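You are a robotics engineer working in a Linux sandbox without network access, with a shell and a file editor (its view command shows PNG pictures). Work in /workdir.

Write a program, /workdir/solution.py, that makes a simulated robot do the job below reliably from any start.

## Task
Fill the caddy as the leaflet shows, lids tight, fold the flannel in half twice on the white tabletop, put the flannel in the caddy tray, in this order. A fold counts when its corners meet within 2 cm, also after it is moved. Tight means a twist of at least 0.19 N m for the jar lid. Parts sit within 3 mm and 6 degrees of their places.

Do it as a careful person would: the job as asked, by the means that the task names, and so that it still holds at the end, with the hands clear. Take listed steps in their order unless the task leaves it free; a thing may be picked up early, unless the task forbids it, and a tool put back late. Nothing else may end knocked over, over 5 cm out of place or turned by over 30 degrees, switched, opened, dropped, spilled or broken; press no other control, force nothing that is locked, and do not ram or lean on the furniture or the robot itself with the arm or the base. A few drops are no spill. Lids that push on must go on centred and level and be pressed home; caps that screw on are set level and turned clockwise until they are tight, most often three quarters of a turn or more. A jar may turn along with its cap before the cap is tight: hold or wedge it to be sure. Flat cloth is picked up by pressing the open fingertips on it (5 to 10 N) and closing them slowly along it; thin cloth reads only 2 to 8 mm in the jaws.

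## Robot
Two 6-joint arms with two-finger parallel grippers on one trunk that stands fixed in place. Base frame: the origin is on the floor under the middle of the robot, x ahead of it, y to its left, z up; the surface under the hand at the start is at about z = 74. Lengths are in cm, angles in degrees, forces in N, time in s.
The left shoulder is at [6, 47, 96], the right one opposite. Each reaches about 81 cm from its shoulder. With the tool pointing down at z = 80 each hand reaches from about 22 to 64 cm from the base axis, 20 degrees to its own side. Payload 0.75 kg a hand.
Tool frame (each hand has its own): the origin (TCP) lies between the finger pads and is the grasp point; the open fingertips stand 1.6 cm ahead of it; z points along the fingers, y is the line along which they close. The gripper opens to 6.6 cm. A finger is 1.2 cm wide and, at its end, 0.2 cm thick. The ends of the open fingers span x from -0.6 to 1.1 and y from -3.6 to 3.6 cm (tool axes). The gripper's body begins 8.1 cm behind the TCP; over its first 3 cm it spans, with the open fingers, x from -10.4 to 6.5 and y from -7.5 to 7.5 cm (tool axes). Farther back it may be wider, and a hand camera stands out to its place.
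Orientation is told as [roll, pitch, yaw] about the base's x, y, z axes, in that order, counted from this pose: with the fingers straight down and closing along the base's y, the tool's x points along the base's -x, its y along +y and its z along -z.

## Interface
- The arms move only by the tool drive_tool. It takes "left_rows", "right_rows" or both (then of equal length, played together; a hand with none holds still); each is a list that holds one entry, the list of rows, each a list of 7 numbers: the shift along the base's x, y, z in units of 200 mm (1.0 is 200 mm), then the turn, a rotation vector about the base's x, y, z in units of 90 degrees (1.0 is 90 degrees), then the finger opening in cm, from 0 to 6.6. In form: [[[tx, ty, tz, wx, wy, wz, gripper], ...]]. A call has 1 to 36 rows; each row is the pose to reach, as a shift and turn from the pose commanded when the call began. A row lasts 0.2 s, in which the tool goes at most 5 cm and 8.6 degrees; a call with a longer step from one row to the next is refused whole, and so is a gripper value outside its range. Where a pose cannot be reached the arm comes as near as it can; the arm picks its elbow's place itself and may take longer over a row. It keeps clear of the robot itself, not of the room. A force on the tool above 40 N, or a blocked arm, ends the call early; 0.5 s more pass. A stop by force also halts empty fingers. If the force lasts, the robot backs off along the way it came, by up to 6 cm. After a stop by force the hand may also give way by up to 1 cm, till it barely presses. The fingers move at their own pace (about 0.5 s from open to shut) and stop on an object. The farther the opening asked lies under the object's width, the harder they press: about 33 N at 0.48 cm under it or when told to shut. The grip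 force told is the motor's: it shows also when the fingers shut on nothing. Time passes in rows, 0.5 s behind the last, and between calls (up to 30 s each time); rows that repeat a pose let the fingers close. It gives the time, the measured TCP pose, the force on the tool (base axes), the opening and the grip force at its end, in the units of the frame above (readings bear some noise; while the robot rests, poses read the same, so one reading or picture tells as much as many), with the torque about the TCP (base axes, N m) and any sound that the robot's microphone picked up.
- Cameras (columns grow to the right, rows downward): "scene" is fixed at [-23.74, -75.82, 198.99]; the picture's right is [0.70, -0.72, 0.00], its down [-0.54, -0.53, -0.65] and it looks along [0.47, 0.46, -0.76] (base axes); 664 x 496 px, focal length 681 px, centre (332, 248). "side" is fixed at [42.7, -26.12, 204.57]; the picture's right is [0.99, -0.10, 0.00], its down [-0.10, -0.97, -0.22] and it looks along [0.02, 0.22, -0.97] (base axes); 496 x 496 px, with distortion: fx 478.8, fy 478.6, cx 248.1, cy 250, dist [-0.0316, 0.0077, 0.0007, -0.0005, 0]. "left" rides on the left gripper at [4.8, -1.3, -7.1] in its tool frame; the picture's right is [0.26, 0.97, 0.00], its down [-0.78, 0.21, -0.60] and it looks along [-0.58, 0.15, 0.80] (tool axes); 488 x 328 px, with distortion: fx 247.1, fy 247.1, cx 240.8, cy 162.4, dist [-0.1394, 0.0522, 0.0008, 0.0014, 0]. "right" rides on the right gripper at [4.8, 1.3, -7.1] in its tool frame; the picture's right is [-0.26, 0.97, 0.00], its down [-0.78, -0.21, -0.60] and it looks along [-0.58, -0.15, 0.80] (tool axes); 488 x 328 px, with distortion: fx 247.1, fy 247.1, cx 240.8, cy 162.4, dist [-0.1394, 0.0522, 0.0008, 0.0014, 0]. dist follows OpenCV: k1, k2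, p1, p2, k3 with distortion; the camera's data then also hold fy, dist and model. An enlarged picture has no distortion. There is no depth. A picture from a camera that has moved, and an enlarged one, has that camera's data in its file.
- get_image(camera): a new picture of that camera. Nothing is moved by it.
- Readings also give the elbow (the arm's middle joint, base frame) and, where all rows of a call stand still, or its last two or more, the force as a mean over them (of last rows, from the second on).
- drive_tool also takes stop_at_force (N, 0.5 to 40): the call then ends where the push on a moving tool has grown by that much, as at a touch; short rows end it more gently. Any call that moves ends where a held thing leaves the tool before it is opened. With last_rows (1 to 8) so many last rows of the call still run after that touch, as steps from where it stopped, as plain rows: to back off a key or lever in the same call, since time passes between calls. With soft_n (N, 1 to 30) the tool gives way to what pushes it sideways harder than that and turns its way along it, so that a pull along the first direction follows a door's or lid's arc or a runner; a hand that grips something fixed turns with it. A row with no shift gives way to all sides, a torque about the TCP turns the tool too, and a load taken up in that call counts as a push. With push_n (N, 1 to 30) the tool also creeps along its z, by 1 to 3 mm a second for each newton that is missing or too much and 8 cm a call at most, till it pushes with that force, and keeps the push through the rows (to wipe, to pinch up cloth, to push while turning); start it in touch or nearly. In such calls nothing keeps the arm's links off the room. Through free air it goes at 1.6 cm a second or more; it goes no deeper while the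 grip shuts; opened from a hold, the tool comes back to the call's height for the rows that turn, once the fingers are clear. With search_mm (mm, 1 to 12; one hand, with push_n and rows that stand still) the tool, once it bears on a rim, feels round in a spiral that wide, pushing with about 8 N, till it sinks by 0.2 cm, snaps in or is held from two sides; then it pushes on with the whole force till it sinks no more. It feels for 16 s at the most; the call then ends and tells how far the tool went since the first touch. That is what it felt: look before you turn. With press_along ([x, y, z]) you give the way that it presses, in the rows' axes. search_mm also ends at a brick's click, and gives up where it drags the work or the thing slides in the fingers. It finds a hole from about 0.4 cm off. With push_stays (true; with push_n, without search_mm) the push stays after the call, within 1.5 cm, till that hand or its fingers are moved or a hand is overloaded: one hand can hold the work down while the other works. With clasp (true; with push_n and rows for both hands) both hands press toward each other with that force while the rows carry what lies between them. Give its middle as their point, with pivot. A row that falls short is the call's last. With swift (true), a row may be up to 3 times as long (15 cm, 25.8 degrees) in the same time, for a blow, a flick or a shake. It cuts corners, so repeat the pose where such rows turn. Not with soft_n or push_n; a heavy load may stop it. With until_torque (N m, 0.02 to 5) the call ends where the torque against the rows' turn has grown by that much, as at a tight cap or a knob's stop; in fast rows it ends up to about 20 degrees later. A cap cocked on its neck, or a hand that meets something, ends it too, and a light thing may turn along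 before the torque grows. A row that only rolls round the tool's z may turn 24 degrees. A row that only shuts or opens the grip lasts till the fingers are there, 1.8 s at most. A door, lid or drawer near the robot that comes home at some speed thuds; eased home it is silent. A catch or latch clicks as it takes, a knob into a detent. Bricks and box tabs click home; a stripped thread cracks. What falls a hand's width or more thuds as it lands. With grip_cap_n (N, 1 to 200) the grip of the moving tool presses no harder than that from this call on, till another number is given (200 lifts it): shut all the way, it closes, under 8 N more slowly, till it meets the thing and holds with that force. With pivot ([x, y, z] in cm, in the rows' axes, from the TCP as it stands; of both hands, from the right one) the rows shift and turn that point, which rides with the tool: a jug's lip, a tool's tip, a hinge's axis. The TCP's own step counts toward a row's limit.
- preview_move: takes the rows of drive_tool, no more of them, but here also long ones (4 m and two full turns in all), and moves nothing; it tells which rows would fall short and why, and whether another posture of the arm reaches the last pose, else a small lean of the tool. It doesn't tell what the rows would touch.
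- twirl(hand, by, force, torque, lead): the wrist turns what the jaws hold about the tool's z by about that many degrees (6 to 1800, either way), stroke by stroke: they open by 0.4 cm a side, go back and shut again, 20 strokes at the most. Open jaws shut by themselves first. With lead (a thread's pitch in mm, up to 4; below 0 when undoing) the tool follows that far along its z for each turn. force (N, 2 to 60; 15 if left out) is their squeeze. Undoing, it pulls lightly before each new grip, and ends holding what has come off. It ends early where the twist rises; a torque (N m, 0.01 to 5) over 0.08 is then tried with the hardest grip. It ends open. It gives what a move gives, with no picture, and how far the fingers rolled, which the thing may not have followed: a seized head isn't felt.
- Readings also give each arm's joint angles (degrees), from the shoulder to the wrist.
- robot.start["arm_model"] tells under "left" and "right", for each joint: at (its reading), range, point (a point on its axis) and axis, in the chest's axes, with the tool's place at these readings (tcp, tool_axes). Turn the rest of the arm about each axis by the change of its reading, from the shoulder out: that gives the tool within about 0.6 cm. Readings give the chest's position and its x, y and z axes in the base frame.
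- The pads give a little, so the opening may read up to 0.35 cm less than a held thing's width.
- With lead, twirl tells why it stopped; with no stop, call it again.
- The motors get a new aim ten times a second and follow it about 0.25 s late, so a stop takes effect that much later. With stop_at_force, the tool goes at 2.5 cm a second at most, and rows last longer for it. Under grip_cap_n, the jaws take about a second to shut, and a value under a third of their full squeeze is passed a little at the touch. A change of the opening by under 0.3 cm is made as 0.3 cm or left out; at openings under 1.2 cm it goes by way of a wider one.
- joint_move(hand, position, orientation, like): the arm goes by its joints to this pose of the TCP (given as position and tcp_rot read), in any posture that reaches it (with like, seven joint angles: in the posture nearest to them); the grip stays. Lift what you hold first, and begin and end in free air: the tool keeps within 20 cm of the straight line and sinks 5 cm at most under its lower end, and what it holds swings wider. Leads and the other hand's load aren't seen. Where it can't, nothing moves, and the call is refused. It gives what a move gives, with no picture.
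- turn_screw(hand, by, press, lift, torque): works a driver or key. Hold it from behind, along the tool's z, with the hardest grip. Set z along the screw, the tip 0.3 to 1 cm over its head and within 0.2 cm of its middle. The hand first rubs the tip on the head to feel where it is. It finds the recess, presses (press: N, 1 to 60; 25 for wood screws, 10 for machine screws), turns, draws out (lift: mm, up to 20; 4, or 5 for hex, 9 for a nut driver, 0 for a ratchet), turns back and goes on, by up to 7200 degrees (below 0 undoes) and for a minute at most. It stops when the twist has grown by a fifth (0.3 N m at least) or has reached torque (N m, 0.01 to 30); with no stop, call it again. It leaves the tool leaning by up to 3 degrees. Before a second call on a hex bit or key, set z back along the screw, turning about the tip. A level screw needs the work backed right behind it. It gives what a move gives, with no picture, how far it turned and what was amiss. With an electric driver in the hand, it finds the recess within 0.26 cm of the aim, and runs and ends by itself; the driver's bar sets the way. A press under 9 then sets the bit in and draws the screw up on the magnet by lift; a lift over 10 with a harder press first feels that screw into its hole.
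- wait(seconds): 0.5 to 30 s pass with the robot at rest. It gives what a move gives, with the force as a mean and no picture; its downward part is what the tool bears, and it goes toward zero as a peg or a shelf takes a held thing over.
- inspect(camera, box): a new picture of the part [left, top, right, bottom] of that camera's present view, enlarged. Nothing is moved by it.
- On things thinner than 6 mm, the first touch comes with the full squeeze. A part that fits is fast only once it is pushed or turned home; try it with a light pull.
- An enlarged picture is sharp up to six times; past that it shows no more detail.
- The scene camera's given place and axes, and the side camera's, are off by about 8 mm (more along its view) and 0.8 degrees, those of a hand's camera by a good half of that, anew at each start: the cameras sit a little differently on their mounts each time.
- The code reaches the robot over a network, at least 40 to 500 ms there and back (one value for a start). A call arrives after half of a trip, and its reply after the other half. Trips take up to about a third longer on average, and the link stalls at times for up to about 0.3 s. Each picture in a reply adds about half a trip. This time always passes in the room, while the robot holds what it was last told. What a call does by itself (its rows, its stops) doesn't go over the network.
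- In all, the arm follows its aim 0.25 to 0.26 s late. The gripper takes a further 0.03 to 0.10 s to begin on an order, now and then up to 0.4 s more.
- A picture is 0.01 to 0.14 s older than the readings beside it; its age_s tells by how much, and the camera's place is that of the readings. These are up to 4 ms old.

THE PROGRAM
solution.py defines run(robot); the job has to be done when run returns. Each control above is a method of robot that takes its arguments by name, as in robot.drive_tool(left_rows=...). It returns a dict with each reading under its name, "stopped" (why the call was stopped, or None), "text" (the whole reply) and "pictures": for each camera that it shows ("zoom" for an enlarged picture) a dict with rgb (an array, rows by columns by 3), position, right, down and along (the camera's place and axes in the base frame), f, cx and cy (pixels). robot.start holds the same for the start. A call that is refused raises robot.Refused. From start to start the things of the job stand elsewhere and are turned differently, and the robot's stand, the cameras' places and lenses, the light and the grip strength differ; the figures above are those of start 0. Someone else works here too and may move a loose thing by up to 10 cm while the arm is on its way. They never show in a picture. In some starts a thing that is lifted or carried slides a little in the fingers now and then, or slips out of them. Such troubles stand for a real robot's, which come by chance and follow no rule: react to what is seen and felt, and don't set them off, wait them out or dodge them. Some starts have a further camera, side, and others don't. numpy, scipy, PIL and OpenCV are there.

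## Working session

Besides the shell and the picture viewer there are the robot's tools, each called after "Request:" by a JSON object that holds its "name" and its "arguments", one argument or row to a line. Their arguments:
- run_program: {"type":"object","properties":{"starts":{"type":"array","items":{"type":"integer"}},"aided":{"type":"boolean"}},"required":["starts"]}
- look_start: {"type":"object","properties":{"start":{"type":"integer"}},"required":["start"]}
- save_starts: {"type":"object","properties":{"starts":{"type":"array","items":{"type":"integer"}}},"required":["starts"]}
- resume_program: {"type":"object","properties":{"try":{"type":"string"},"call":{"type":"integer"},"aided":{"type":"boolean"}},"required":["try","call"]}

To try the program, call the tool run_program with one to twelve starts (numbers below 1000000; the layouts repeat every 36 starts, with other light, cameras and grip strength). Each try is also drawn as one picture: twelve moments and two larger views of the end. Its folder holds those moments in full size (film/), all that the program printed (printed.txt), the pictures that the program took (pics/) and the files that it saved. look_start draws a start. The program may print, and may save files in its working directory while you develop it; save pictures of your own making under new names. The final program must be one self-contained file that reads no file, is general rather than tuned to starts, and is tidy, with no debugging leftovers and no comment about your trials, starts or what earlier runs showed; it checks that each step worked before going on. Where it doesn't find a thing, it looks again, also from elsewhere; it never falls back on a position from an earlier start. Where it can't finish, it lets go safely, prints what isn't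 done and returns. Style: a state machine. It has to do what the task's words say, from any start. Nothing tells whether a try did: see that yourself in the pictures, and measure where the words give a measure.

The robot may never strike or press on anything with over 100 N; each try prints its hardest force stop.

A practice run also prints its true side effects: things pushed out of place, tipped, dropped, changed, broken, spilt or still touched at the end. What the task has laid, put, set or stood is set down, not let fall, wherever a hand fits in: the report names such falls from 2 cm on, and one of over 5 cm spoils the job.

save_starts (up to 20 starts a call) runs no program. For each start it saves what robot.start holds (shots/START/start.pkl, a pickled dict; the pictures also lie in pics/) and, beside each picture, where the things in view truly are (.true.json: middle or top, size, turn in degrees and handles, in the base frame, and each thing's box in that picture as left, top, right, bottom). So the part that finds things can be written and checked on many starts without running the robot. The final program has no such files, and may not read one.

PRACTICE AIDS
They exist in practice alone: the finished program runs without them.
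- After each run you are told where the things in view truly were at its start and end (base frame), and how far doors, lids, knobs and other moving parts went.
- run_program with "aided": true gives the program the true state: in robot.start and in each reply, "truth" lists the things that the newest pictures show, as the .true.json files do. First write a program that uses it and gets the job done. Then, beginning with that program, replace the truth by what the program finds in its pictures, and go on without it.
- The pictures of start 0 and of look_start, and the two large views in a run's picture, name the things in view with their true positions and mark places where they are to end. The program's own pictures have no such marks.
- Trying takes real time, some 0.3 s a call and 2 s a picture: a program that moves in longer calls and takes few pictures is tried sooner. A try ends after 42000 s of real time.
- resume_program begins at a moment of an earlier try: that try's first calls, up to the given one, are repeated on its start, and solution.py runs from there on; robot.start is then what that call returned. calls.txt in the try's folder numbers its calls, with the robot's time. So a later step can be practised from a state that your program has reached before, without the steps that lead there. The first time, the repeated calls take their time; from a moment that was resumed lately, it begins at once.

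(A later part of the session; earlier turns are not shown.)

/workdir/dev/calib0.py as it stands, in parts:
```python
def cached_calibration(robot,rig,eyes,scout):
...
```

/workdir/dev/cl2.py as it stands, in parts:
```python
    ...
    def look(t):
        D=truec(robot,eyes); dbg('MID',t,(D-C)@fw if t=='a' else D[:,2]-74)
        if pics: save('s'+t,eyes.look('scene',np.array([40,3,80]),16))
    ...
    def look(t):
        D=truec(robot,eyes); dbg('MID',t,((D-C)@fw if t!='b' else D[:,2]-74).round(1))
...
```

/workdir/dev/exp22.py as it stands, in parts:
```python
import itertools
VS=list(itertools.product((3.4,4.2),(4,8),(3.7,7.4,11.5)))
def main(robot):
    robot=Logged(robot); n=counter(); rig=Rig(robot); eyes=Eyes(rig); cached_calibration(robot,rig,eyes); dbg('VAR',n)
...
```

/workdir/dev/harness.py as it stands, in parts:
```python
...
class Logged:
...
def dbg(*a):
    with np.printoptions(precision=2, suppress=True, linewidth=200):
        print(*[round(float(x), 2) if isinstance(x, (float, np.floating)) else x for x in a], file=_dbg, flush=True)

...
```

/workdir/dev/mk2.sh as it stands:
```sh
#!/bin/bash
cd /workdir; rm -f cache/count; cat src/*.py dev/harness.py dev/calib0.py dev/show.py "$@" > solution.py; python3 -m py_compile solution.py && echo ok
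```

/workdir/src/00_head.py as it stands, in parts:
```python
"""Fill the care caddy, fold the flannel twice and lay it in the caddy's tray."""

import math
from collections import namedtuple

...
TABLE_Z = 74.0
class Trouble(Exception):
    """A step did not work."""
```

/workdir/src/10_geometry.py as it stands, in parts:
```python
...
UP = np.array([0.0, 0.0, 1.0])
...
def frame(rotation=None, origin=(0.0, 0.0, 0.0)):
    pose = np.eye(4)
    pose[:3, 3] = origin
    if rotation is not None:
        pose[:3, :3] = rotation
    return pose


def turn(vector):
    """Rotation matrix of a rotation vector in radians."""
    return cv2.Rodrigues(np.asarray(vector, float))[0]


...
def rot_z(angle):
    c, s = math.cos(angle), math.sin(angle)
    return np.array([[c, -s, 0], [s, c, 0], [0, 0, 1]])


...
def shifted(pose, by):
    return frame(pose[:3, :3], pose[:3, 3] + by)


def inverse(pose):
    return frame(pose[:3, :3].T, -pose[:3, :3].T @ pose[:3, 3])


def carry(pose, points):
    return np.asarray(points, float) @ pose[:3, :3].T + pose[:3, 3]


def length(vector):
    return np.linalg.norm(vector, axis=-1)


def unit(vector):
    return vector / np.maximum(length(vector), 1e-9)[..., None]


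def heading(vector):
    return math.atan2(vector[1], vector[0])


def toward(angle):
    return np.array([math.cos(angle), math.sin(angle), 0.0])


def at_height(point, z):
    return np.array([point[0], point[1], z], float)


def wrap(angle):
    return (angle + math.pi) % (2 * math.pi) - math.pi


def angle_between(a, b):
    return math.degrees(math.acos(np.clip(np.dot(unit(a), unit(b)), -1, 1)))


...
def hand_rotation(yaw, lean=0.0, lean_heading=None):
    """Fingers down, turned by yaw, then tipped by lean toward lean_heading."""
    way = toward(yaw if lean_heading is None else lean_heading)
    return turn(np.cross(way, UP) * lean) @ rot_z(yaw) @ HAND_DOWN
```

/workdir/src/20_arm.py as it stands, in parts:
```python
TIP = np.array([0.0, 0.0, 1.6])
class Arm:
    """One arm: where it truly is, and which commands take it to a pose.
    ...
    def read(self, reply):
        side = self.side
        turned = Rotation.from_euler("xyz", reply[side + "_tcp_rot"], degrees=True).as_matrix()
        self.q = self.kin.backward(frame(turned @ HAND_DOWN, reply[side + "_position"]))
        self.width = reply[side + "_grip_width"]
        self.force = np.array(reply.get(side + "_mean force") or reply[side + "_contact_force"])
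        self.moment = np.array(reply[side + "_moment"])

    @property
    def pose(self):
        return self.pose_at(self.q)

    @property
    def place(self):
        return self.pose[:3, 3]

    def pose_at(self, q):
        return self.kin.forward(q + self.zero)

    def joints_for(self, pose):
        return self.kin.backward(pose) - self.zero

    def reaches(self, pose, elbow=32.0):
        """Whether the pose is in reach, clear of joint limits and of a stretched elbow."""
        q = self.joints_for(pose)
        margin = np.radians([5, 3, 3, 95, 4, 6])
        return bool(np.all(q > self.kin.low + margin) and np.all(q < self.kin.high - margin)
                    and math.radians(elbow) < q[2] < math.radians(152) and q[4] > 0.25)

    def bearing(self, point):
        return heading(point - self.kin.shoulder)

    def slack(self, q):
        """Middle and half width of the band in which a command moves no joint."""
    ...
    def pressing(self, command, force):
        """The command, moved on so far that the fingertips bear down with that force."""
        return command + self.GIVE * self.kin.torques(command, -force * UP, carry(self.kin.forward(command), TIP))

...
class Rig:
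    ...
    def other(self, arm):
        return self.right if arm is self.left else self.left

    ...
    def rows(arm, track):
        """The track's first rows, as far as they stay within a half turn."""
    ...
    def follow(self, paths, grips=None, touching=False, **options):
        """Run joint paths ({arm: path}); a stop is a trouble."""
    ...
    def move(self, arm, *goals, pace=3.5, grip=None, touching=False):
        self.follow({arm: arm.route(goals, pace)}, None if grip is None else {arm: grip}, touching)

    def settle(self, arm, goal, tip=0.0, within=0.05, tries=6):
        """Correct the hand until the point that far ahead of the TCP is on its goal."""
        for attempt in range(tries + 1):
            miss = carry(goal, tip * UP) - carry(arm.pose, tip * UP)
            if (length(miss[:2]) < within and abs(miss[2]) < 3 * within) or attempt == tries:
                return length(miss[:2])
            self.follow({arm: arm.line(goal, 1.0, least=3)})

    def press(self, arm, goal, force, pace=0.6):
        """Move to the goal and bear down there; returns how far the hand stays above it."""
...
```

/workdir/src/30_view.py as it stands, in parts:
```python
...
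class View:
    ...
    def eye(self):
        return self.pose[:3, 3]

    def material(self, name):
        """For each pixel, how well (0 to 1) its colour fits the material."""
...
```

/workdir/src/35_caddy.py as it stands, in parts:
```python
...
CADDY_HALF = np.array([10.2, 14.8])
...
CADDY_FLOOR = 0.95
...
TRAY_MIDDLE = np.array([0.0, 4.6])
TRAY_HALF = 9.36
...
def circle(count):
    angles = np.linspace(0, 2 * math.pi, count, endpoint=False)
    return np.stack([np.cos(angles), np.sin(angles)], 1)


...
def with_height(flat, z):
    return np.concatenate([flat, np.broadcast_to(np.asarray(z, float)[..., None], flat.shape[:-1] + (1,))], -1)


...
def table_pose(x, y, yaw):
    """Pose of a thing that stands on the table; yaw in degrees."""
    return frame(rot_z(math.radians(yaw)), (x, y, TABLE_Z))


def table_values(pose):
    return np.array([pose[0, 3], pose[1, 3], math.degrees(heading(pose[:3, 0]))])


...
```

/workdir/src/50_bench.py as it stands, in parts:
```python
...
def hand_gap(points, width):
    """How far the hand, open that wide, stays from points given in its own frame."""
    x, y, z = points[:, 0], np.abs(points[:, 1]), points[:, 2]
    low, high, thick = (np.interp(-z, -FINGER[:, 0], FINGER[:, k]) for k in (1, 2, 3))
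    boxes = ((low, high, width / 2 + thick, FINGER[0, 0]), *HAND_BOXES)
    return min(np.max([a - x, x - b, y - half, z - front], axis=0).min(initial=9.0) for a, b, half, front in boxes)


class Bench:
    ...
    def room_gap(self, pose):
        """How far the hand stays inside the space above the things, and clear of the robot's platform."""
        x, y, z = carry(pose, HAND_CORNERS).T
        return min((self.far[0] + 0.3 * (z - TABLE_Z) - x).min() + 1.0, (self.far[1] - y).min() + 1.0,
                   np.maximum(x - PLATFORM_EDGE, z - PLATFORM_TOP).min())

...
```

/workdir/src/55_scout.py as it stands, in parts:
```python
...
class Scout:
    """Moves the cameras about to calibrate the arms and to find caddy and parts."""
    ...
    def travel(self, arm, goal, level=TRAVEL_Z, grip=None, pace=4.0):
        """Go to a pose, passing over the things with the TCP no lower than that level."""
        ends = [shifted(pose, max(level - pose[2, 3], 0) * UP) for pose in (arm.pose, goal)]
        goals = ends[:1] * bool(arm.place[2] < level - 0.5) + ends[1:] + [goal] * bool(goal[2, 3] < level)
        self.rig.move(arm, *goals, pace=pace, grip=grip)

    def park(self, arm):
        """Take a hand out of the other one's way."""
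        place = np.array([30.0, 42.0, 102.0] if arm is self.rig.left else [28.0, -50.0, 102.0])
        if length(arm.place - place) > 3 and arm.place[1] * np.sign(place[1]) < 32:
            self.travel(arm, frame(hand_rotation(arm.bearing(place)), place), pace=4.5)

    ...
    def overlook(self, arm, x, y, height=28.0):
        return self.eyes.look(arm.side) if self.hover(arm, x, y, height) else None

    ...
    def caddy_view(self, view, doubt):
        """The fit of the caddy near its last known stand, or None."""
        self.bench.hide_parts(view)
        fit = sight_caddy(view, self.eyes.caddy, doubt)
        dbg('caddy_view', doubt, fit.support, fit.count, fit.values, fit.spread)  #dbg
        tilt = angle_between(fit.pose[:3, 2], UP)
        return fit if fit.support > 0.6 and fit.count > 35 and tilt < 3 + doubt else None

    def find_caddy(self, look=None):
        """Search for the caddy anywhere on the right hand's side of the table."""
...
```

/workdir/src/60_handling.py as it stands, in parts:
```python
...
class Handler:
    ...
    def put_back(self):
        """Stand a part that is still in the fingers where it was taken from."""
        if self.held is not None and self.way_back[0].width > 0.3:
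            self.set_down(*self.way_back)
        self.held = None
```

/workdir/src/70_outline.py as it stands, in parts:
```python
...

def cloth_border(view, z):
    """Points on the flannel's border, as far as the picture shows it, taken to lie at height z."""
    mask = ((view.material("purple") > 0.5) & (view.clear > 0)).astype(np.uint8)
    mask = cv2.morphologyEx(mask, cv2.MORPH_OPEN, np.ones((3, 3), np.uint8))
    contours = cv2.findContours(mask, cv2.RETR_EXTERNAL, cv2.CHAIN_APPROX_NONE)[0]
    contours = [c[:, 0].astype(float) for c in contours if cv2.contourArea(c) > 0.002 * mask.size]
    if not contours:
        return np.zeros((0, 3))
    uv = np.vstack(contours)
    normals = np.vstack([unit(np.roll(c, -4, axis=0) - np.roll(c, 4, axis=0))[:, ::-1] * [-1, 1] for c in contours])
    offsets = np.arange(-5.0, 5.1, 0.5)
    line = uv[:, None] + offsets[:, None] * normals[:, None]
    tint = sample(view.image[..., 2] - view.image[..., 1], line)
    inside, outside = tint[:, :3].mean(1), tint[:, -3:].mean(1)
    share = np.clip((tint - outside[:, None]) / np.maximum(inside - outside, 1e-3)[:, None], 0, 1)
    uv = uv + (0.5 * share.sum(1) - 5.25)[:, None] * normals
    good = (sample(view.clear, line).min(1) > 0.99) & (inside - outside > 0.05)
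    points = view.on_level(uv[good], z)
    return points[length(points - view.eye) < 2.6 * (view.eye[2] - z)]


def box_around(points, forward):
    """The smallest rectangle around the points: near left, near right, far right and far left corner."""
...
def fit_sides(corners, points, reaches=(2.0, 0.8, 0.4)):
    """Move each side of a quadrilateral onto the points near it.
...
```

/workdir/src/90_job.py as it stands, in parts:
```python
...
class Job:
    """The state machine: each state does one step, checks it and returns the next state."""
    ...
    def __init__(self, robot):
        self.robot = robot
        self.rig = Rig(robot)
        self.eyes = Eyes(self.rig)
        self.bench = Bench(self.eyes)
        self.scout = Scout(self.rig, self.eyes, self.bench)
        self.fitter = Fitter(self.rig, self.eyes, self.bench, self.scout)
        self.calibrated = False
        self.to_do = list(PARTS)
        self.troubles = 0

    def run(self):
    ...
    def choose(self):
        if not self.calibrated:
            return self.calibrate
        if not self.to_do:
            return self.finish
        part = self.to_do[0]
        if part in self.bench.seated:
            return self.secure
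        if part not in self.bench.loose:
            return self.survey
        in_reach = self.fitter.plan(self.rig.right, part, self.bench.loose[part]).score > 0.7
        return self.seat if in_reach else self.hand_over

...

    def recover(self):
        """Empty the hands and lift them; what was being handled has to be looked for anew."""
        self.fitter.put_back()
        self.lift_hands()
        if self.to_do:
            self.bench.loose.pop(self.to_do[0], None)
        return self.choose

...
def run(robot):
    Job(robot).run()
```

```bash
cd /workdir; python3 - <<'E'
s=open('src/20_arm.py').read()
s=s.replace('''    def pose_at(self, q):
''','''    @property
    def tip(self):
        """The point between the fingertips."""
        return carry(self.pose, TIP)

    @property
    def lowest(self):
        """The height of the fingertips' lowest corner."""
        corners = [TIP + (x, side * (self.width / 2 + 0.1), 0) for x in (-0.6, 0.6) for side in (-1, 1)]
        return carry(self.pose, corners)[:, 2].min()

    def pose_at(self, q):
''',1)
s=s.replace('''    def reaches(self, pose, elbow=32.0):''','''    def reaches(self, pose, elbow=32.0, twist=80.0):''')
s=s.replace("margin = np.radians([5, 3, 3, 95, 4, 6])","margin = np.radians([5, 3, 3, 175 - twist, 4, 6])")
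s=s.replace('''    def settle(self, arm''','''    def move_all(self, goals, pace=3.5, grip=None):
        """Move the hands at once, each to its goal ({arm: pose})."""
        self.follow({arm: arm.line(goal, pace) for arm, goal in goals.items()},
                    None if grip is None else dict.fromkeys(goals, grip))

    def settle(self, arm''',1)
open('src/20_arm.py','w').write(s)
s=open('src/70_outline.py').read()
s=s.replace('''def cloth_border(view, z):''','''SHEET = 29.7
NEAR, RIGHT, FAR, LEFT = range(4)


class Outline:
    """The flannel seen from above: its near left, near right, far right and far left corner.

    Once it is folded, the side that counts as near is the one with the last fold.
    """

    def __init__(self, corners):
        self.corners = corners
        self.middle = at_height(corners.mean(0), TABLE_Z)
        self.forward = unit(corners[2] + corners[3] - corners[0] - corners[1])
        self.pose = frame(rot_z(heading(self.forward)), self.middle)
        self.sides = length(corners - np.roll(corners, -1, axis=0))
        self.depth, self.width = self.sides[[RIGHT, LEFT]].mean(), self.sides[[NEAR, FAR]].mean()

    @staticmethod
    def placed(x, y, yaw, depth, width):
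        corners = [(a * depth / 2, b * width / 2, 0.2) for a, b in ((-1, 1), (-1, -1), (1, -1), (1, 1))]
        return Outline(carry(table_pose(x, y, yaw), corners))

    @property
    def folds(self):
        return int(self.depth < 0.72 * SHEET) + int(self.width < 0.72 * SHEET)

    @property
    def border(self):
        return np.linspace(self.corners, np.roll(self.corners, -1, axis=0), 12).reshape(-1, 3)

    def inward(self, side):
        return np.cross(UP, unit(self.corners[(side + 1) % 4] - self.corners[side]))

    def spot(self, side, inset):
        """The point that far inward of a side's middle."""
        middle = (self.corners[side] + self.corners[(side + 1) % 4]) / 2
        return at_height(middle, TABLE_Z) + inset * self.inward(side)

    def lies_as(self, other, shift=1.5, turning=4.0):
        return length(self.middle - other.middle) < shift and angle_between(self.forward, other.forward) < turning


def cloth_border(view, z):''',1)
s=s.replace("    return points[length(points - view.eye) < 2.6 * (view.eye[2] - z)]","    return points[(length(points - view.eye) < 2.6 * (view.eye[2] - z)) & (points[:, 0] < 74.0)]")
open('src/70_outline.py','w').write(s)
E
cat > src/72_touch.py <<'E'
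# ---------------------------------------------------------------- fingertips on cloth

def fingertips_at(rotation, point):
    return frame(rotation, point - rotation @ TIP)


def resting_at(rotation, point):
    """The hand's pose with the lower edge of its fingertips on the point's level."""
    return fingertips_at(rotation, point + 0.6 * abs(rotation[2, 0]) * UP)


def lay_track(rotation, end, way, knots):
    """Poses that lay hanging cloth along a way; a knot is (distance before the end, height, lean)."""
    knots = np.array(knots, float)
    gone = np.append(0, np.cumsum(length(np.diff(knots[:, :2], axis=0))))
    steps = np.linspace(0, gone[-1], int(gone[-1] / 1.1) + 2)
    return [fingertips_at(turn(np.cross(-way, UP) * math.radians(lean)) @ rotation, end - before * way + height * UP)
            for before, height, lean in zip(*(np.interp(steps, gone, column) for column in knots.T))]


class Toucher:
    """Finds the flannel, and lands on it, drags, pinches and lays it."""

    MARGINS = ((36, 1.5), (30, 0.9), (20, 0.3))

    def __init__(self, rig, eyes, bench, scout):
        self.rig, self.eyes, self.bench, self.scout = rig, eyes, bench, scout

    def border_from_above(self, places, level):
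        points = [np.zeros((0, 3))]
        for x, y in places:
            arms = self.rig.arms if y > -6 else self.rig.arms[::-1]
            view = self.scout.overlook(arms[0], x, y, 30.0) or self.scout.overlook(arms[1], x, y, 30.0)
            if view:
                points.append(cloth_border(view, level))
        return np.vstack(points)

    def find(self, expected, level=TABLE_Z + 0.2):
        """The flannel's outline; it is looked for where it is expected, then all over the table."""
        guess, seen = expected, 0.0
        for attempt in range(4):
            (x, y), reach = guess.middle[:2], np.ptp(guess.corners[:, 0]) / 2
            places = [(x - 1, y)] if reach < 10 and not attempt else [(x - 0.7 * reach, y), (x + 0.55 * reach, y)]
            points = self.border_from_above(places, level)
            if len(points) < 60 or attempt == 2:
                points = self.border_from_above([(30, 12), (43, 12), (55, 12), (40, 38), (42, -22)], level)
            if len(points) >= 60:
                corners, seen = fit_sides(box_around(points, expected.forward), points)
                guess = Outline(corners)
                spy_outline(self, guess, seen, points)  #dbg
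                if seen.min() > 0.45 and guess.sides.min() > 0.4 * SHEET:
                    return guess
        raise Trouble("the flannel's outline is not in sight")

    def look_down(self, arm, outline, side):
        """The outline, corrected by what the hand's own camera shows around one side."""
        corners, seen = fit_sides(outline.corners, cloth_border(self.eyes.look(arm.side), outline.corners[0, 2]))
        dbg('DOWN', arm.side, seen, length(corners - outline.corners))  #dbg
        if min(seen[side - 1], seen[side], seen[side - 3]) < 0.06:
            raise Trouble("the flannel is not where it was")
        return Outline(corners)

    def first_fit(self, options, demands, purpose):
        """The first option with room for the hands and the cloth; demands(option) gives their poses and points."""
        obstacles, to_caddy = self.bench.obstacles(), inverse(self.eyes.caddy)
        for elbow, gap in self.MARGINS:
            for option in options:
                poses, cloth = demands(option)
                if (all((np.abs(carry(to_caddy, point)[:2]) - CADDY_HALF).max() > gap / 2 for point in cloth)
                        and all(arm.reaches(pose, elbow, 100.0) for arm in poses for pose in poses[arm])
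                        and all(hand_gap(carry(inverse(pose), obstacles), 6.0) > gap
                                and self.bench.room_gap(pose) > -4 * (pose[0, 3] > 45)
                                for arm in poses for pose in poses[arm])):
                    return option
        raise Trouble(f"there is no room to {purpose}")

    def come_over(self, goals, grip=None):
        """Bring the hands to poses above the flannel, passing over the caddy's things."""
        rig = self.rig
        if len(goals) == 1:
            self.scout.park(rig.other(*goals))
        low = {arm: shifted(arm.pose, (Scout.TRAVEL_Z - arm.place[2]) * UP) for arm in goals
               if arm.place[2] < Scout.TRAVEL_Z - 1}
        if low:
            rig.move_all(low)
        rig.move_all({arm: shifted(pose, max(Scout.TRAVEL_Z - pose[2, 3], 0) * UP) for arm, pose in goals.items()},
                     4.0, grip)

    def land(self, places, width, force, pulls=None):
        """Set the open fingertips down at their places ({arm: (rotation, point)}) and bear on them.

        Returns the commands that keep up the force, and the points touched.
        """
        rig = self.rig
        poses = {arm: resting_at(*place) for arm, place in places.items()}
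        rig.move_all({arm: shifted(pose, 2.5 * UP) for arm, pose in poses.items()}, grip=width)
        rig.move_all({arm: shifted(pose, 0.9 * UP) for arm, pose in poses.items()}, 1.0)
        for height in (0.8, 0.7, 0.6):
            if max(length((arm.place - pose[:3, 3])[:2]) for arm, pose in poses.items()) > 0.07:
                rig.follow({arm: arm.line(shifted(pose, height * UP), 1.0, least=3) for arm, pose in poses.items()})
        paths = {arm: arm.line(pose, 0.3, least=3) for arm, pose in poses.items()}
        down = {arm: arm.commands(path) for arm, path in paths.items()}
        self.play({arm: rows + [arm.pressing(rows[-1], f) for f in (2, 4, 5)] for arm, rows in down.items()})
        touched, commands = {}, {}
        for arm, (rotation, point) in places.items():
            point = at_height(point, arm.lowest)
            touched[arm] = point + (pulls[arm] if pulls else 0)
            here, there = (arm.joints_for(resting_at(rotation, p)) for p in (point, touched[arm]))
            middle, half = arm.slack(here)
            base = here + middle + half * np.sign(paths[arm][-1] - paths[arm][0])
            commands[arm] = [arm.pressing(base + (there - here) * part, f)
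                             for part, f in ((0.5, 5), (1, 5), (1, (5 + force) / 2), (1, force))]
        self.play(commands)
        return {arm: rows[-1] for arm, rows in commands.items()}, touched

    def play(self, commands, grips=None):
        stop = self.rig.play(commands, grips)
        if stop:
            raise Trouble(stop)

    def shut(self, hold, rows=2):
        """Close the fingers slowly, each step taking that many rows, while the arms keep their commands."""
        for _ in range(4):
            widths = {arm: np.append(np.repeat(np.arange(min(arm.grip, arm.width + 0.1) - 0.33, 0.2, -0.33), rows),
                                     [0.0] * 3) for arm in hold}
            count = max(len(some) for some in widths.values())
            if not self.rig.play({arm: [hold[arm]] * count for arm in hold}, widths):
                return

    def rise(self, hold, height):
        """Ease the force off and lift the hands straight up."""
        paths = {arm: arm.commands(arm.line(shifted(arm.pose, (height + 0.1) * UP), max(0.4, height / 4), least=3))
                 for arm in hold}
        self.play({arm: list(np.linspace(hold[arm], path[0], 4)[1:-1]) + path for arm, path in paths.items()})

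    def drag(self, outline, goal, hands, width, stretch=0.0):
        """Slide the flannel to a goal; hands: {arm: (x, y, yaw, lean)} in the flannel's own axes."""
        begin, end = table_values(outline.pose), table_values(goal.pose)
        end[2] = begin[2] + math.degrees(wrap(math.radians(end[2] - begin[2])))

        def track(arm, option, count, level=outline.corners[0, 2]):
            (x, y, yaw, lean), (twist, more, share) = hands[arm], option
            rotation = hand_rotation(math.radians(yaw + twist), math.radians(lean + more))
            return [table_pose(*(begin + (end - begin) * part))
                    @ resting_at(rotation, np.array([x, share * y + np.sign(y) * stretch * part, level - TABLE_Z]))
                    for part in np.linspace(0, 1, count)]

        options = sorted(itertools.product((0, -45, 45, -90, 90), (0, 10, 20, 30), (1.0, 0.65)),
                         key=lambda option: abs(option[0]) / 30 + option[1] / 10 + 6 * (1 - option[2]))
        chosen = {arm: self.first_fit(options, lambda option: ({arm: track(arm, option, 5)}, []), "drag the flannel")
                  for arm in hands}
        dbg('DRAG', begin, end, list(chosen.values()))  #dbg
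        first = {arm: track(arm, option, 1)[0] for arm, option in chosen.items()}
        self.come_over(first, width)
        _, touched = self.land({arm: (pose[:3, :3], at_height(carry(pose, TIP), outline.corners[0, 2]))
                                for arm, pose in first.items()}, width, 5.0)
        count = 8 + int(length(end[:2] - begin[:2]) / 1.5 + abs(end[2] - begin[2]) / 7)
        commands = {arm: [arm.pressing(command, 4.5) for command in
                          arm.commands([arm.joints_for(pose) for pose in track(arm, option, count, touched[arm][2])])]
                    for arm, option in chosen.items()}
        self.play(commands)
        self.rise({arm: rows[-1] for arm, rows in commands.items()}, 4.0)

    def lay(self, tracks, way):
        """Lay what hangs from the hands along their tracks, open the fingers and lift them off."""
        rig = self.rig
        rig.move_all({arm: shifted(track[0], 3 * UP) for arm, track in tracks.items()}, 1.5)
        rig.follow({arm: arm.line(track[0], 1.5) + [arm.joints_for(pose) for pose in track]
                    for arm, track in tracks.items()})
        widths = [1, 2, 3, 4, 5, 6, 6]
        rig.play({arm: arm.commands([arm.joints_for(shifted(track[-1], width * (0.1 * UP + 0.35 * way)))
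                                     for width in widths]) for arm, track in tracks.items()},
                 dict.fromkeys(tracks, widths))
        rig.move_all({arm: shifted(arm.pose, 7 * UP + 1.5 * way) for arm in tracks}, 1.5)

    def put_down(self):
        """Lower cloth that is still in the fingers onto what lies below, and let go."""
        holding = [arm for arm in self.rig.arms if arm.grip < 0.5]
        if holding:
            over_caddy = min((np.abs(carry(inverse(self.eyes.caddy), arm.tip)[:2]) - CADDY_HALF).max()
                             for arm in holding) < 8
            drop = max(min(arm.tip[2] for arm in holding) - TABLE_Z - (4.0 if over_caddy else 1.0), 0)
            self.rig.play({arm: arm.commands(arm.line(shifted(arm.pose, -drop * UP), 1.2)) for arm in holding},
                          stop_at_force=15)
            self.rig.play({arm: [arm.q + arm.lag] * 5 for arm in holding}, dict.fromkeys(holding, [1, 2, 3, 4, 5]))
E
cat > src/75_folding.py <<'E'
# ---------------------------------------------------------------- folding the flannel

AHEAD = np.array([1.0, 0.0, 0.0])
ASIDE = np.array([0.0, 1.0, 0.0])
HALF_SHEET = SHEET / 2


def edge_rotation(inward, lean, camera_inside):
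    """The fingers close along an edge of the flannel and lean toward its inside."""
    return hand_rotation(heading(-inward if camera_inside else inward), math.radians(lean), heading(inward))


class Folder(Toucher):
    """Folds by pinching up the middle line, so that both halves hang, and laying them down together."""

    LINES = np.arange(1.0, 24.0, 1.0)

    def sheet_place(self):
        """Where the open flannel is to lie for the first fold."""
        def demands(sheet):
            pinches = {arm: resting_at(edge_rotation(sheet.inward(side), 14, False), sheet.spot(side, 2.5))
                       for arm, side in zip(self.rig.arms, (LEFT, RIGHT))}
            tracks = self.sheet_tracks(sheet, {arm: carry(pose, TIP) for arm, pose in pinches.items()})
            sweep = sheet.middle - 5 * AHEAD + 16.7 * with_height(circle(24), 0.0)
            return ({arm: [pinches[arm], *tracks[arm][::-4], tracks[arm][0]] for arm in tracks},
                    np.vstack([sheet.border, sweep]))

        options = [Outline.placed(x, y, 0, SHEET, SHEET) for y in self.LINES for x in (42.0, 39.5)]
        return self.first_fit(options, demands, "fold the flannel")

    def spread(self, sheet, goal):
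        """Draw the open flannel to its place by the near corners, stretching it flat."""
        x, y = 3.0 - sheet.depth / 2, sheet.sides[NEAR] / 2 - 2.5
        self.drag(sheet, goal, {self.rig.left: (x, y, -90, 10), self.rig.right: (x, -y, 90, 10)}, 2.0,
                  float(np.clip((SHEET - sheet.sides[NEAR]) / 2 + 0.3, 0.3, 1.3)))

    def sheet_tracks(self, sheet, held):
        hang, apart = HALF_SHEET - 1.7, length(held[self.rig.left] - held[self.rig.right])
        knots = [(hang + 7, hang + 0.5, 10), (hang + 5.5, hang - 1.5, 8), (hang - 1, hang - 3, 3), (6, 5.5, 0),
                 (1.5, 0.3, 0), (0, 0.3, 0)]
        end = sheet.middle - 12 * AHEAD
        return {arm: lay_track(edge_rotation(-sign * ASIDE, 14, False),
                               at_height(end + sign * apart / 2 * ASIDE, held[arm][2] + 0.35), -AHEAD, knots)
                for arm, sign in zip(self.rig.arms, (1, -1))}

    def fold_sheet(self, sheet):
        """The first fold: each hand pinches up one end of the middle line. Returns where the strip should lie."""
        left, right = self.rig.arms
        sides = {left: LEFT, right: RIGHT}
        self.come_over({arm: resting_at(edge_rotation(sheet.inward(side), 14, False), sheet.spot(side, 2.5) + 13 * UP)
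                        for arm, side in sides.items()}, 4.0)
        spots = {arm: self.look_down(arm, sheet, side).spot(side, 2.5) for arm, side in sides.items()}
        outward = {arm: unit(spots[arm] - spots[self.rig.other(arm)]) for arm in spots}
        rotations = {arm: edge_rotation(-outward[arm], 14, False) for arm in spots}
        hold, held = self.land({arm: (rotations[arm], spots[arm] + 0.1 * UP) for arm in spots}, 4.0, 7.0,
                               {arm: 0.3 * outward[arm] for arm in spots})
        self.shut(hold)
        dbg('PINCH1', left.width, right.width)  #dbg
        self.check_layers(2, left, right)
        self.rig.move_all({arm: resting_at(rotations[arm], held[arm] + (HALF_SHEET + 1.8) * UP) for arm in held}, 1.5)
        self.check_layers(2, left, right)
        self.lay(self.sheet_tracks(sheet, held), -AHEAD)
        return Outline.placed(sheet.middle[0] - 6.3, sheet.middle[1], 0, HALF_SHEET, SHEET)

    @staticmethod
    def check_layers(layers, *arms):
        if not all(0.045 * layers < arm.width < 0.1 * layers + 0.25 for arm in arms):
            raise Trouble("the fingers do not hold the flannel as meant")

    def strip_place(self, strip):
        """Where the strip is to lie, lengthwise and with its fold on the left, for the second fold."""
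        def demands(goal):
            pinch, bite = goal.spot(NEAR, 3.0), self.bite_pose(goal.spot(FAR, 0.0), goal.forward)
            return ({self.rig.left: [resting_at(edge_rotation(goal.forward, lean, True), pinch) for lean in (28, 6)],
                     self.rig.right: [bite, bite @ frame(None, -4 * UP)]}, goal.border)

        options = [Outline.placed(39.5, y, -90, HALF_SHEET, SHEET) for y in self.LINES + 0.5]
        return self.first_fit(options, demands, "fold the flannel again")

    def turn_strip(self, strip, goal):
        self.drag(strip, goal, {self.rig.left: (0, 9, 0, 18), self.rig.right: (0, -9, 90, 18)}, 1.5, 0.35)

    @staticmethod
    def bite_pose(edge, outward):
        return fingertips_at(edge_rotation(-outward, 38, True), edge - 3.3 * outward + 0.9 * UP)

    def fold_strip(self, strip):
        """The second fold. Returns where the packet should lie.

        The left hand pinches the middle line near the first fold and lifts it into a tent,
        whose low end the right hand then takes between its fingers.
        """
        rig, (left, right) = self.rig, self.rig.arms
        sides = {left: NEAR, right: FAR}
        self.come_over({arm: resting_at(edge_rotation(strip.inward(side), 22, True), strip.spot(side, 1.0) + 13 * UP)
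                        for arm, side in sides.items()}, Arm.OPEN)
        seen = {arm: self.look_down(arm, strip, side) for arm, side in sides.items()}
        across = unit(seen[left].inward(NEAR) - seen[right].inward(FAR))
        edge = seen[right].spot(FAR, 0.0)
        rig.move(right, self.bite_pose(edge, across) @ frame(None, -5 * UP))
        hold, _ = self.land({left: (edge_rotation(across, 28, True), seen[left].spot(NEAR, 3.0) - 0.1 * UP)},
                            Arm.OPEN, 7.0)
        self.shut(hold)
        dbg('PINCH2', left.width)  #dbg
        self.check_layers(4, left)
        foot = at_height(left.tip, TABLE_Z)
        self.rise(hold, 0.5)
        rig.move(left, fingertips_at(edge_rotation(across, 6, True), foot + 1.3 * across + 5.5 * UP), pace=0.8)
        self.bite(self.bite_pose(edge + ((foot - edge) @ across + 11.5) * across, across))
        return self.lay_strip(across)

    def bite(self, pose):
        arm = self.rig.right
        self.rig.move(arm, pose @ frame(None, -4 * UP), pace=1.5)
        self.rig.move(arm, pose, pace=0.7)
        self.rig.follow({arm: arm.line(pose, 1.0, least=3)})
        self.shut({arm: arm.q + arm.lag}, 1)
        dbg('BITE', self.rig.left.width, arm.width)  #dbg
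        self.check_layers(4, *self.rig.arms)

    def lay_strip(self, across):
        """Level the tent's ridge, lift it till the halves hang, and lay them toward the robot."""
        left, right = self.rig.arms
        span, slope = right.tip - left.tip, math.radians(36)
        apart = span @ across * math.cos(slope) - span[2] * math.sin(slope)
        higher = span @ across * math.sin(slope) + span[2] * math.cos(slope)
        middle, hang = at_height(left.tip + span / 2, TABLE_Z), 12.0
        knots = [(hang + 8, hang + 1, 20), (hang + 5.5, hang - 1, 20), (hang - 2, hang - 3, 20), (4, 5.5, 6),
                 (1, 0.5, 0), (0, 0.5, 0)]
        hands = {left: (1, 36, 0.0), right: (-1, 11, higher)}

        def hanging(y):
            return {arm: fingertips_at(edge_rotation(sign * across, lean, True),
                                       np.array([middle[0], y, TABLE_Z + hang + 3.5 + up]) - sign * apart / 2 * across)
                    for arm, (sign, lean, up) in hands.items()}

        def tracks(end):
            return {arm: lay_track(edge_rotation(-sign * ASIDE, lean, True),
                                   np.array([end[0], end[1] + sign * (apart / 2 + 0.05), TABLE_Z + 0.25 + max(up, 0) / 2]),
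                                   -AHEAD, knots) for arm, (sign, lean, up) in hands.items()}

        def packet(end):
            return Outline.placed(end[0] + 4.2, end[1] - 1.0, 0, HALF_SHEET, HALF_SHEET)

        lines = sorted(self.LINES - 3, key=lambda y: abs(y - middle[1]))
        end = self.first_fit([(x, y) for y in lines for x in (30.0, 28.0)],
                             lambda end: ({arm: track[::-3] + track[:1] for arm, track in tracks(end).items()},
                                          np.vstack([packet(end).border, packet(end).border + 8 * AHEAD])),
                             "lay the flannel down")
        line = self.first_fit(np.linspace(middle[1], end[1] - 3, 8),
                              lambda y: ({arm: [pose] for arm, pose in hanging(y).items()}, []), "lift the flannel")
        dbg('LAY2', middle, line, end, apart, higher)  #dbg
        self.rig.move_all(hanging(line), 1.2)
        self.check_layers(4, left, right)
        self.lay(tracks(end), -AHEAD)
        return packet(end)
E
cat > src/77_stowing.py <<'E'
# ---------------------------------------------------------------- putting the flannel into the tray

class Stower(Folder):
    """Slips one finger under the packet's fold, and carries it hanging into the tray."""

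    JAWS = 5.0
    DEPTH = 5.0

    def scoop_pose(self, packet, depth, height=0.0, width=JAWS + 0.3):
        """The hand lies low, its lower fingertip that deep under the packet's fold."""
        way = packet.inward(NEAR)
        rotation = hand_rotation(heading(way) + math.pi / 2, math.radians(58), heading(way))
        upper = rotation[:, 1] * np.sign(rotation[2, 1])
        return fingertips_at(rotation, packet.spot(NEAR, depth) + height * UP + width / 2 * upper)

    def packet_place(self):
        """Where the packet is to lie for the right hand to get under it."""
        options = [Outline.placed(x, y, yaw, HALF_SHEET, HALF_SHEET)
                   for y in self.LINES + 2 for x, yaw in ((49, 5), (49, 15), (48, 25))]
        return self.first_fit(options, lambda packet: (
            {self.rig.right: [self.scoop_pose(packet, depth) for depth in (-2, self.DEPTH + 1)]}, packet.border),
            "take up the flannel")

    def slide_packet(self, packet, goal):
        self.drag(packet, goal, {self.rig.left: (-1, 0, -45, 12)}, Arm.OPEN)

    def scoop(self, packet):
        """Slide the lower finger along the table under the fold; returns how much of the packet lies beyond it."""
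        rig, arm = self.rig, self.rig.right
        way = packet.inward(NEAR)
        self.scout.travel(arm, frame(hand_rotation(heading(way) + 0.9), packet.spot(NEAR, -6) - 4 * ASIDE + 22 * UP))
        rig.move(arm, self.scoop_pose(packet, -1.5, 8.0), self.scoop_pose(packet, -1.5, 1.2), grip=self.JAWS)
        rig.follow({arm: arm.line(self.scoop_pose(packet, -1.5, 0.6), 1.0, least=3)})
        rig.press(arm, self.scoop_pose(packet, -1.5, -0.1), 4.0, 0.3)
        level, depths = arm.lowest - TABLE_Z, np.linspace(-1.5, self.DEPTH, 16)
        commands = arm.commands([arm.joints_for(self.scoop_pose(packet, depth, level + 0.1 * max(depth - 1, 0)))
                                 for depth in depths])
        self.play({arm: [arm.pressing(command, 2.0 * (depth < 1.5)) for command, depth in zip(commands, depths)]})
        widths = np.linspace(self.JAWS, 0, 9)[1:]
        commands = arm.commands([arm.joints_for(self.scoop_pose(packet, self.DEPTH, level + 2.5 - 0.42 * width, width))
                                 for width in widths])
        if rig.play({arm: commands + commands[-1:] * 2}, {arm: widths}):
            self.shut({arm: commands[-1]})
        dbg('SCOOP', level, arm.width)  #dbg
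        self.check_layers(4, arm)
        return HALF_SHEET - self.DEPTH + 1.0

    def take_up(self, packet):
        """Lift the packet till it hangs; returns how far it hangs below the fingertips."""
        arm, way = self.rig.right, packet.inward(NEAR)
        hang = self.scoop(packet)
        self.scout.park(self.rig.left)
        tip, rotation = arm.tip, hand_rotation(heading(way) + math.pi / 2, math.radians(10), heading(way))
        options = [fingertips_at(rotation, at_height(tip, TABLE_Z + hang + 7) - 11 * way - aside * ASIDE)
                   for aside in range(6, 24, 3)]
        high = self.first_fit(options, lambda pose: ({arm: [pose]}, []), "lift the flannel")
        self.rig.move(arm, shifted(arm.pose, 3 * UP - 1.5 * way), high, pace=1.5)
        self.check_layers(4, arm)
        return hang

    def tray_track(self, hang):
        """The way along which the packet is drawn into the tray, and the hand's poses."""
        arm, caddy = self.rig.right, self.eyes.caddy
        tray = carry(caddy, [*TRAY_MIDDLE, CADDY_FLOOR + 0.2])

        def track(option):
            way, quarter, lean, outward = option
            rotation = (turn(np.cross(toward(arm.bearing(tray)), UP) * math.radians(outward))
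                        @ hand_rotation(heading(way) + quarter * math.pi / 2))
            knots = [(hang + 5, hang + 2.5, lean), (hang + 3, hang, lean), (hang - 2, hang - 3.5, lean), (3, 4, 10),
                     (1, 0.8, 10), (0, 0.8, 10)]
            return lay_track(rotation, tray + (hang - 7.6) * way, way, knots)

        def effort(option):
            roll = abs(arm.joints_for(track(option)[-1])[5] - arm.q[5])
            return option[2] / 10 + option[3] / 6 + roll / 3 + 2 * abs(option[0] @ caddy[:3, 1])

        options = itertools.product((caddy[:3, 0], -caddy[:3, 0], -caddy[:3, 1]), (1, -1), (10, 22), (0, 8, 16, 24))
        option = self.first_fit(sorted(options, key=effort), lambda option: (
            {arm: track(option)[::-3] + [track(option)[0], shifted(track(option)[-1], 2.1 * option[0] + 0.6 * UP)]}, []),
            "lay the flannel into the tray")
        dbg('TRAY', option[0] @ caddy[:3, :2], option[1:])  #dbg
        return option[0], track(option)

    def look_past_cloth(self):
        view = self.eyes.look("right")
        view.clear[cv2.dilate((view.material("purple") > 0.5).astype(np.uint8), np.ones((9, 9), np.uint8)) > 0] = 0
        return view

    def stow(self, packet):
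        """Carry the packet into the tray, wherever the caddy now stands. Returns where it should lie."""
        arm = self.rig.right
        hang = self.take_up(packet)
        for _ in range(3):
            way, track = self.tray_track(hang)
            above = shifted(track[len(track) // 2], (Scout.TRAVEL_Z + hang - track[len(track) // 2][2, 3]) * UP)
            self.scout.travel(arm, above, above[2, 3], pace=2.5)
            self.check_layers(4, arm)
            fit = self.scout.caddy_view(self.look_past_cloth(), 4.0)
            if fit:
                self.eyes.caddy = table_pose(*table_values(fit.pose))
                way, track = self.tray_track(hang)
                self.rig.move(arm, shifted(track[0], (above[2, 3] - track[0][2, 3]) * UP), pace=2.5)
                self.lay({arm: track}, way)
                x, y, _ = carry(self.eyes.caddy, [*TRAY_MIDDLE, 0.0])
                return Outline.placed(x, y, math.degrees(heading(-way)), HALF_SHEET, HALF_SHEET)
            self.scout.find_caddy(self.look_past_cloth)
        raise Trouble("the caddy is not where it was")
E
python3 - <<'E'
s=open('/workdir/src/00_head.py').read()
s=s.replace('import math\n','import itertools\nimport math\n',1); open('/workdir/src/00_head.py','w').write(s)
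s=open('/workdir/src/90_job.py').read()
s=s.replace('''        self.calibrated = False
''','''        self.folder = Stower(self.rig, self.eyes, self.bench, self.scout)
        self.flannel = Outline.placed(47.0, 7.0, 0.0, SHEET, SHEET)
        self.folds = 0
        self.drags = 0
        self.calibrated = False
''',1)
s=s.replace('''            return self.finish
        part =''','''            return self.view_flannel
        part =''',1)
s=s.replace('''    def recover(self):
        """Empty the hands and lift them; what was being handled has to be looked for anew."""
        self.fitter.put_back()
''','''    def view_flannel(self):
        """See how the flannel lies; that tells what is to be done with it next."""
        in_tray = self.in_tray(self.flannel)
        self.flannel = self.folder.find(self.flannel, TABLE_Z + 0.1 + 0.1 * self.folds + CADDY_FLOOR * in_tray)
        if self.flannel.folds > self.folds:
            self.troubles = self.drags = 0
        self.folds = self.flannel.folds
        if self.folds == 2 and self.in_tray(self.flannel):
            return self.finish
        return (self.fold_once, self.fold_twice, self.stow)[self.folds]

    def in_tray(self, outline):
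        return bool(np.abs(carry(inverse(self.eyes.caddy), outline.corners)[:, :2] - TRAY_MIDDLE).max() < TRAY_HALF + 0.3)

    def in_place(self, goal, drag):
        """Whether the flannel lies at the goal; if not, it is dragged there and has to be viewed again."""
        if self.drags and self.flannel.lies_as(goal, 1.5 * self.drags, 4.0 * self.drags):
            return True
        if self.drags == self.TRIES:
            raise Trouble("the flannel does not follow the fingers")
        self.drags += 1
        drag(self.flannel, goal)
        self.flannel = goal
        return False

    def fold_once(self):
        if self.in_place(self.folder.sheet_place(), self.folder.spread):
            self.flannel = self.folder.fold_sheet(self.flannel)
        return self.view_flannel

    def fold_twice(self):
        if self.in_place(self.folder.strip_place(self.flannel), self.folder.turn_strip):
            self.flannel = self.folder.fold_strip(self.flannel)
        return self.view_flannel

    def stow(self):
        if self.in_place(self.folder.packet_place(), self.folder.slide_packet):
            self.flannel = self.folder.stow(self.flannel)
        return self.view_flannel

    def recover(self):
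        """Empty the hands and lift them; what was being handled has to be looked for anew."""
        self.fitter.put_back() if self.to_do else self.folder.put_down()
''',1)
open('/workdir/src/90_job.py','w').write(s)
E
cat >> dev/show.py <<'E'
def jpg(name,view): cv2.imwrite(name+'.jpg',(np.clip(view.image,0,1.1)**.8/1.08*255).astype(np.uint8)[:,:,::-1])
def spy_outline(me,o,seen,points):
    robot=me.rig.robot; T=getattr(robot,'truth',{}).get('flannel'); s=''
    if T:
        C=np.array(T['own_corners']); D=length(C[:,None]-C); s='true '+('gaps %s'%np.sort(D[np.triu_indices(4,1)])[:2].round(1) if o.folds==1 else 'spread %.2f %s'%(D.max(),((C-C[1])@o.pose[:3,:2])[[2,0,3]].round(1).ravel()) if o.folds==2 else '')
    dbg('SEEN',robot.n,o.folds,table_values(o.pose).round(1),o.sides.round(1),seen.round(1),s)
E
cat > dev/exp60.py <<'E'
def main(robot):
    robot=Logged(robot); job=Job(robot); cached_calibration(robot,job.rig,job.eyes,job.scout); job.calibrated=True; job.to_do=[]; job.run()
E
dev/mk2.sh dev/exp60.py; grep -n 'def circle' -A12 src/35_caddy.py | head -16; python3 - <<'E'
import json,glob
print(open(glob.glob('/workdir/shots/0/*scene*.true.json')[0] if glob.glob('/workdir/shots/0/*scene*.true.json') else glob.glob('/workdir/shots/0/*/*scene*.true.json')[0]).read()[:300])
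E
```

```text
ok
15:def circle(count):
16-    angles = np.linspace(0, 2 * math.pi, count, endpoint=False)
17-    return np.stack([np.cos(angles), np.sin(angles)], 1)
18-
19-
20-def rectangle(half, count):
21-    """Points along a rectangle's sides, with their outward normals."""
22-    normals = np.repeat(circle(4).round(), count, axis=0)
23-    slide = np.tile(np.linspace(-0.93, 0.93, count), 4)[:, None]
24-    return (normals + slide * normals[:, ::-1]) * half, normals
25-
26-
27-def with_height(flat, z):
{"time_s": 0.0, "things": [{"name": "caddy", "centre": [44.4, -29.0, 75.5], "size": [20.4, 29.6, 3.0], "yaw": -68.0, "tilt": 0, "foot_top_z": [74.0, 77.0], "box": [340, 265, 468, 410]}, {"name": "soaking jar", "centre": [36.8, 34.5, 76.8], "size": [5.2, 5.2, 5.6], "yaw": 49.0, "tilt": 0, "foot_top_z
```

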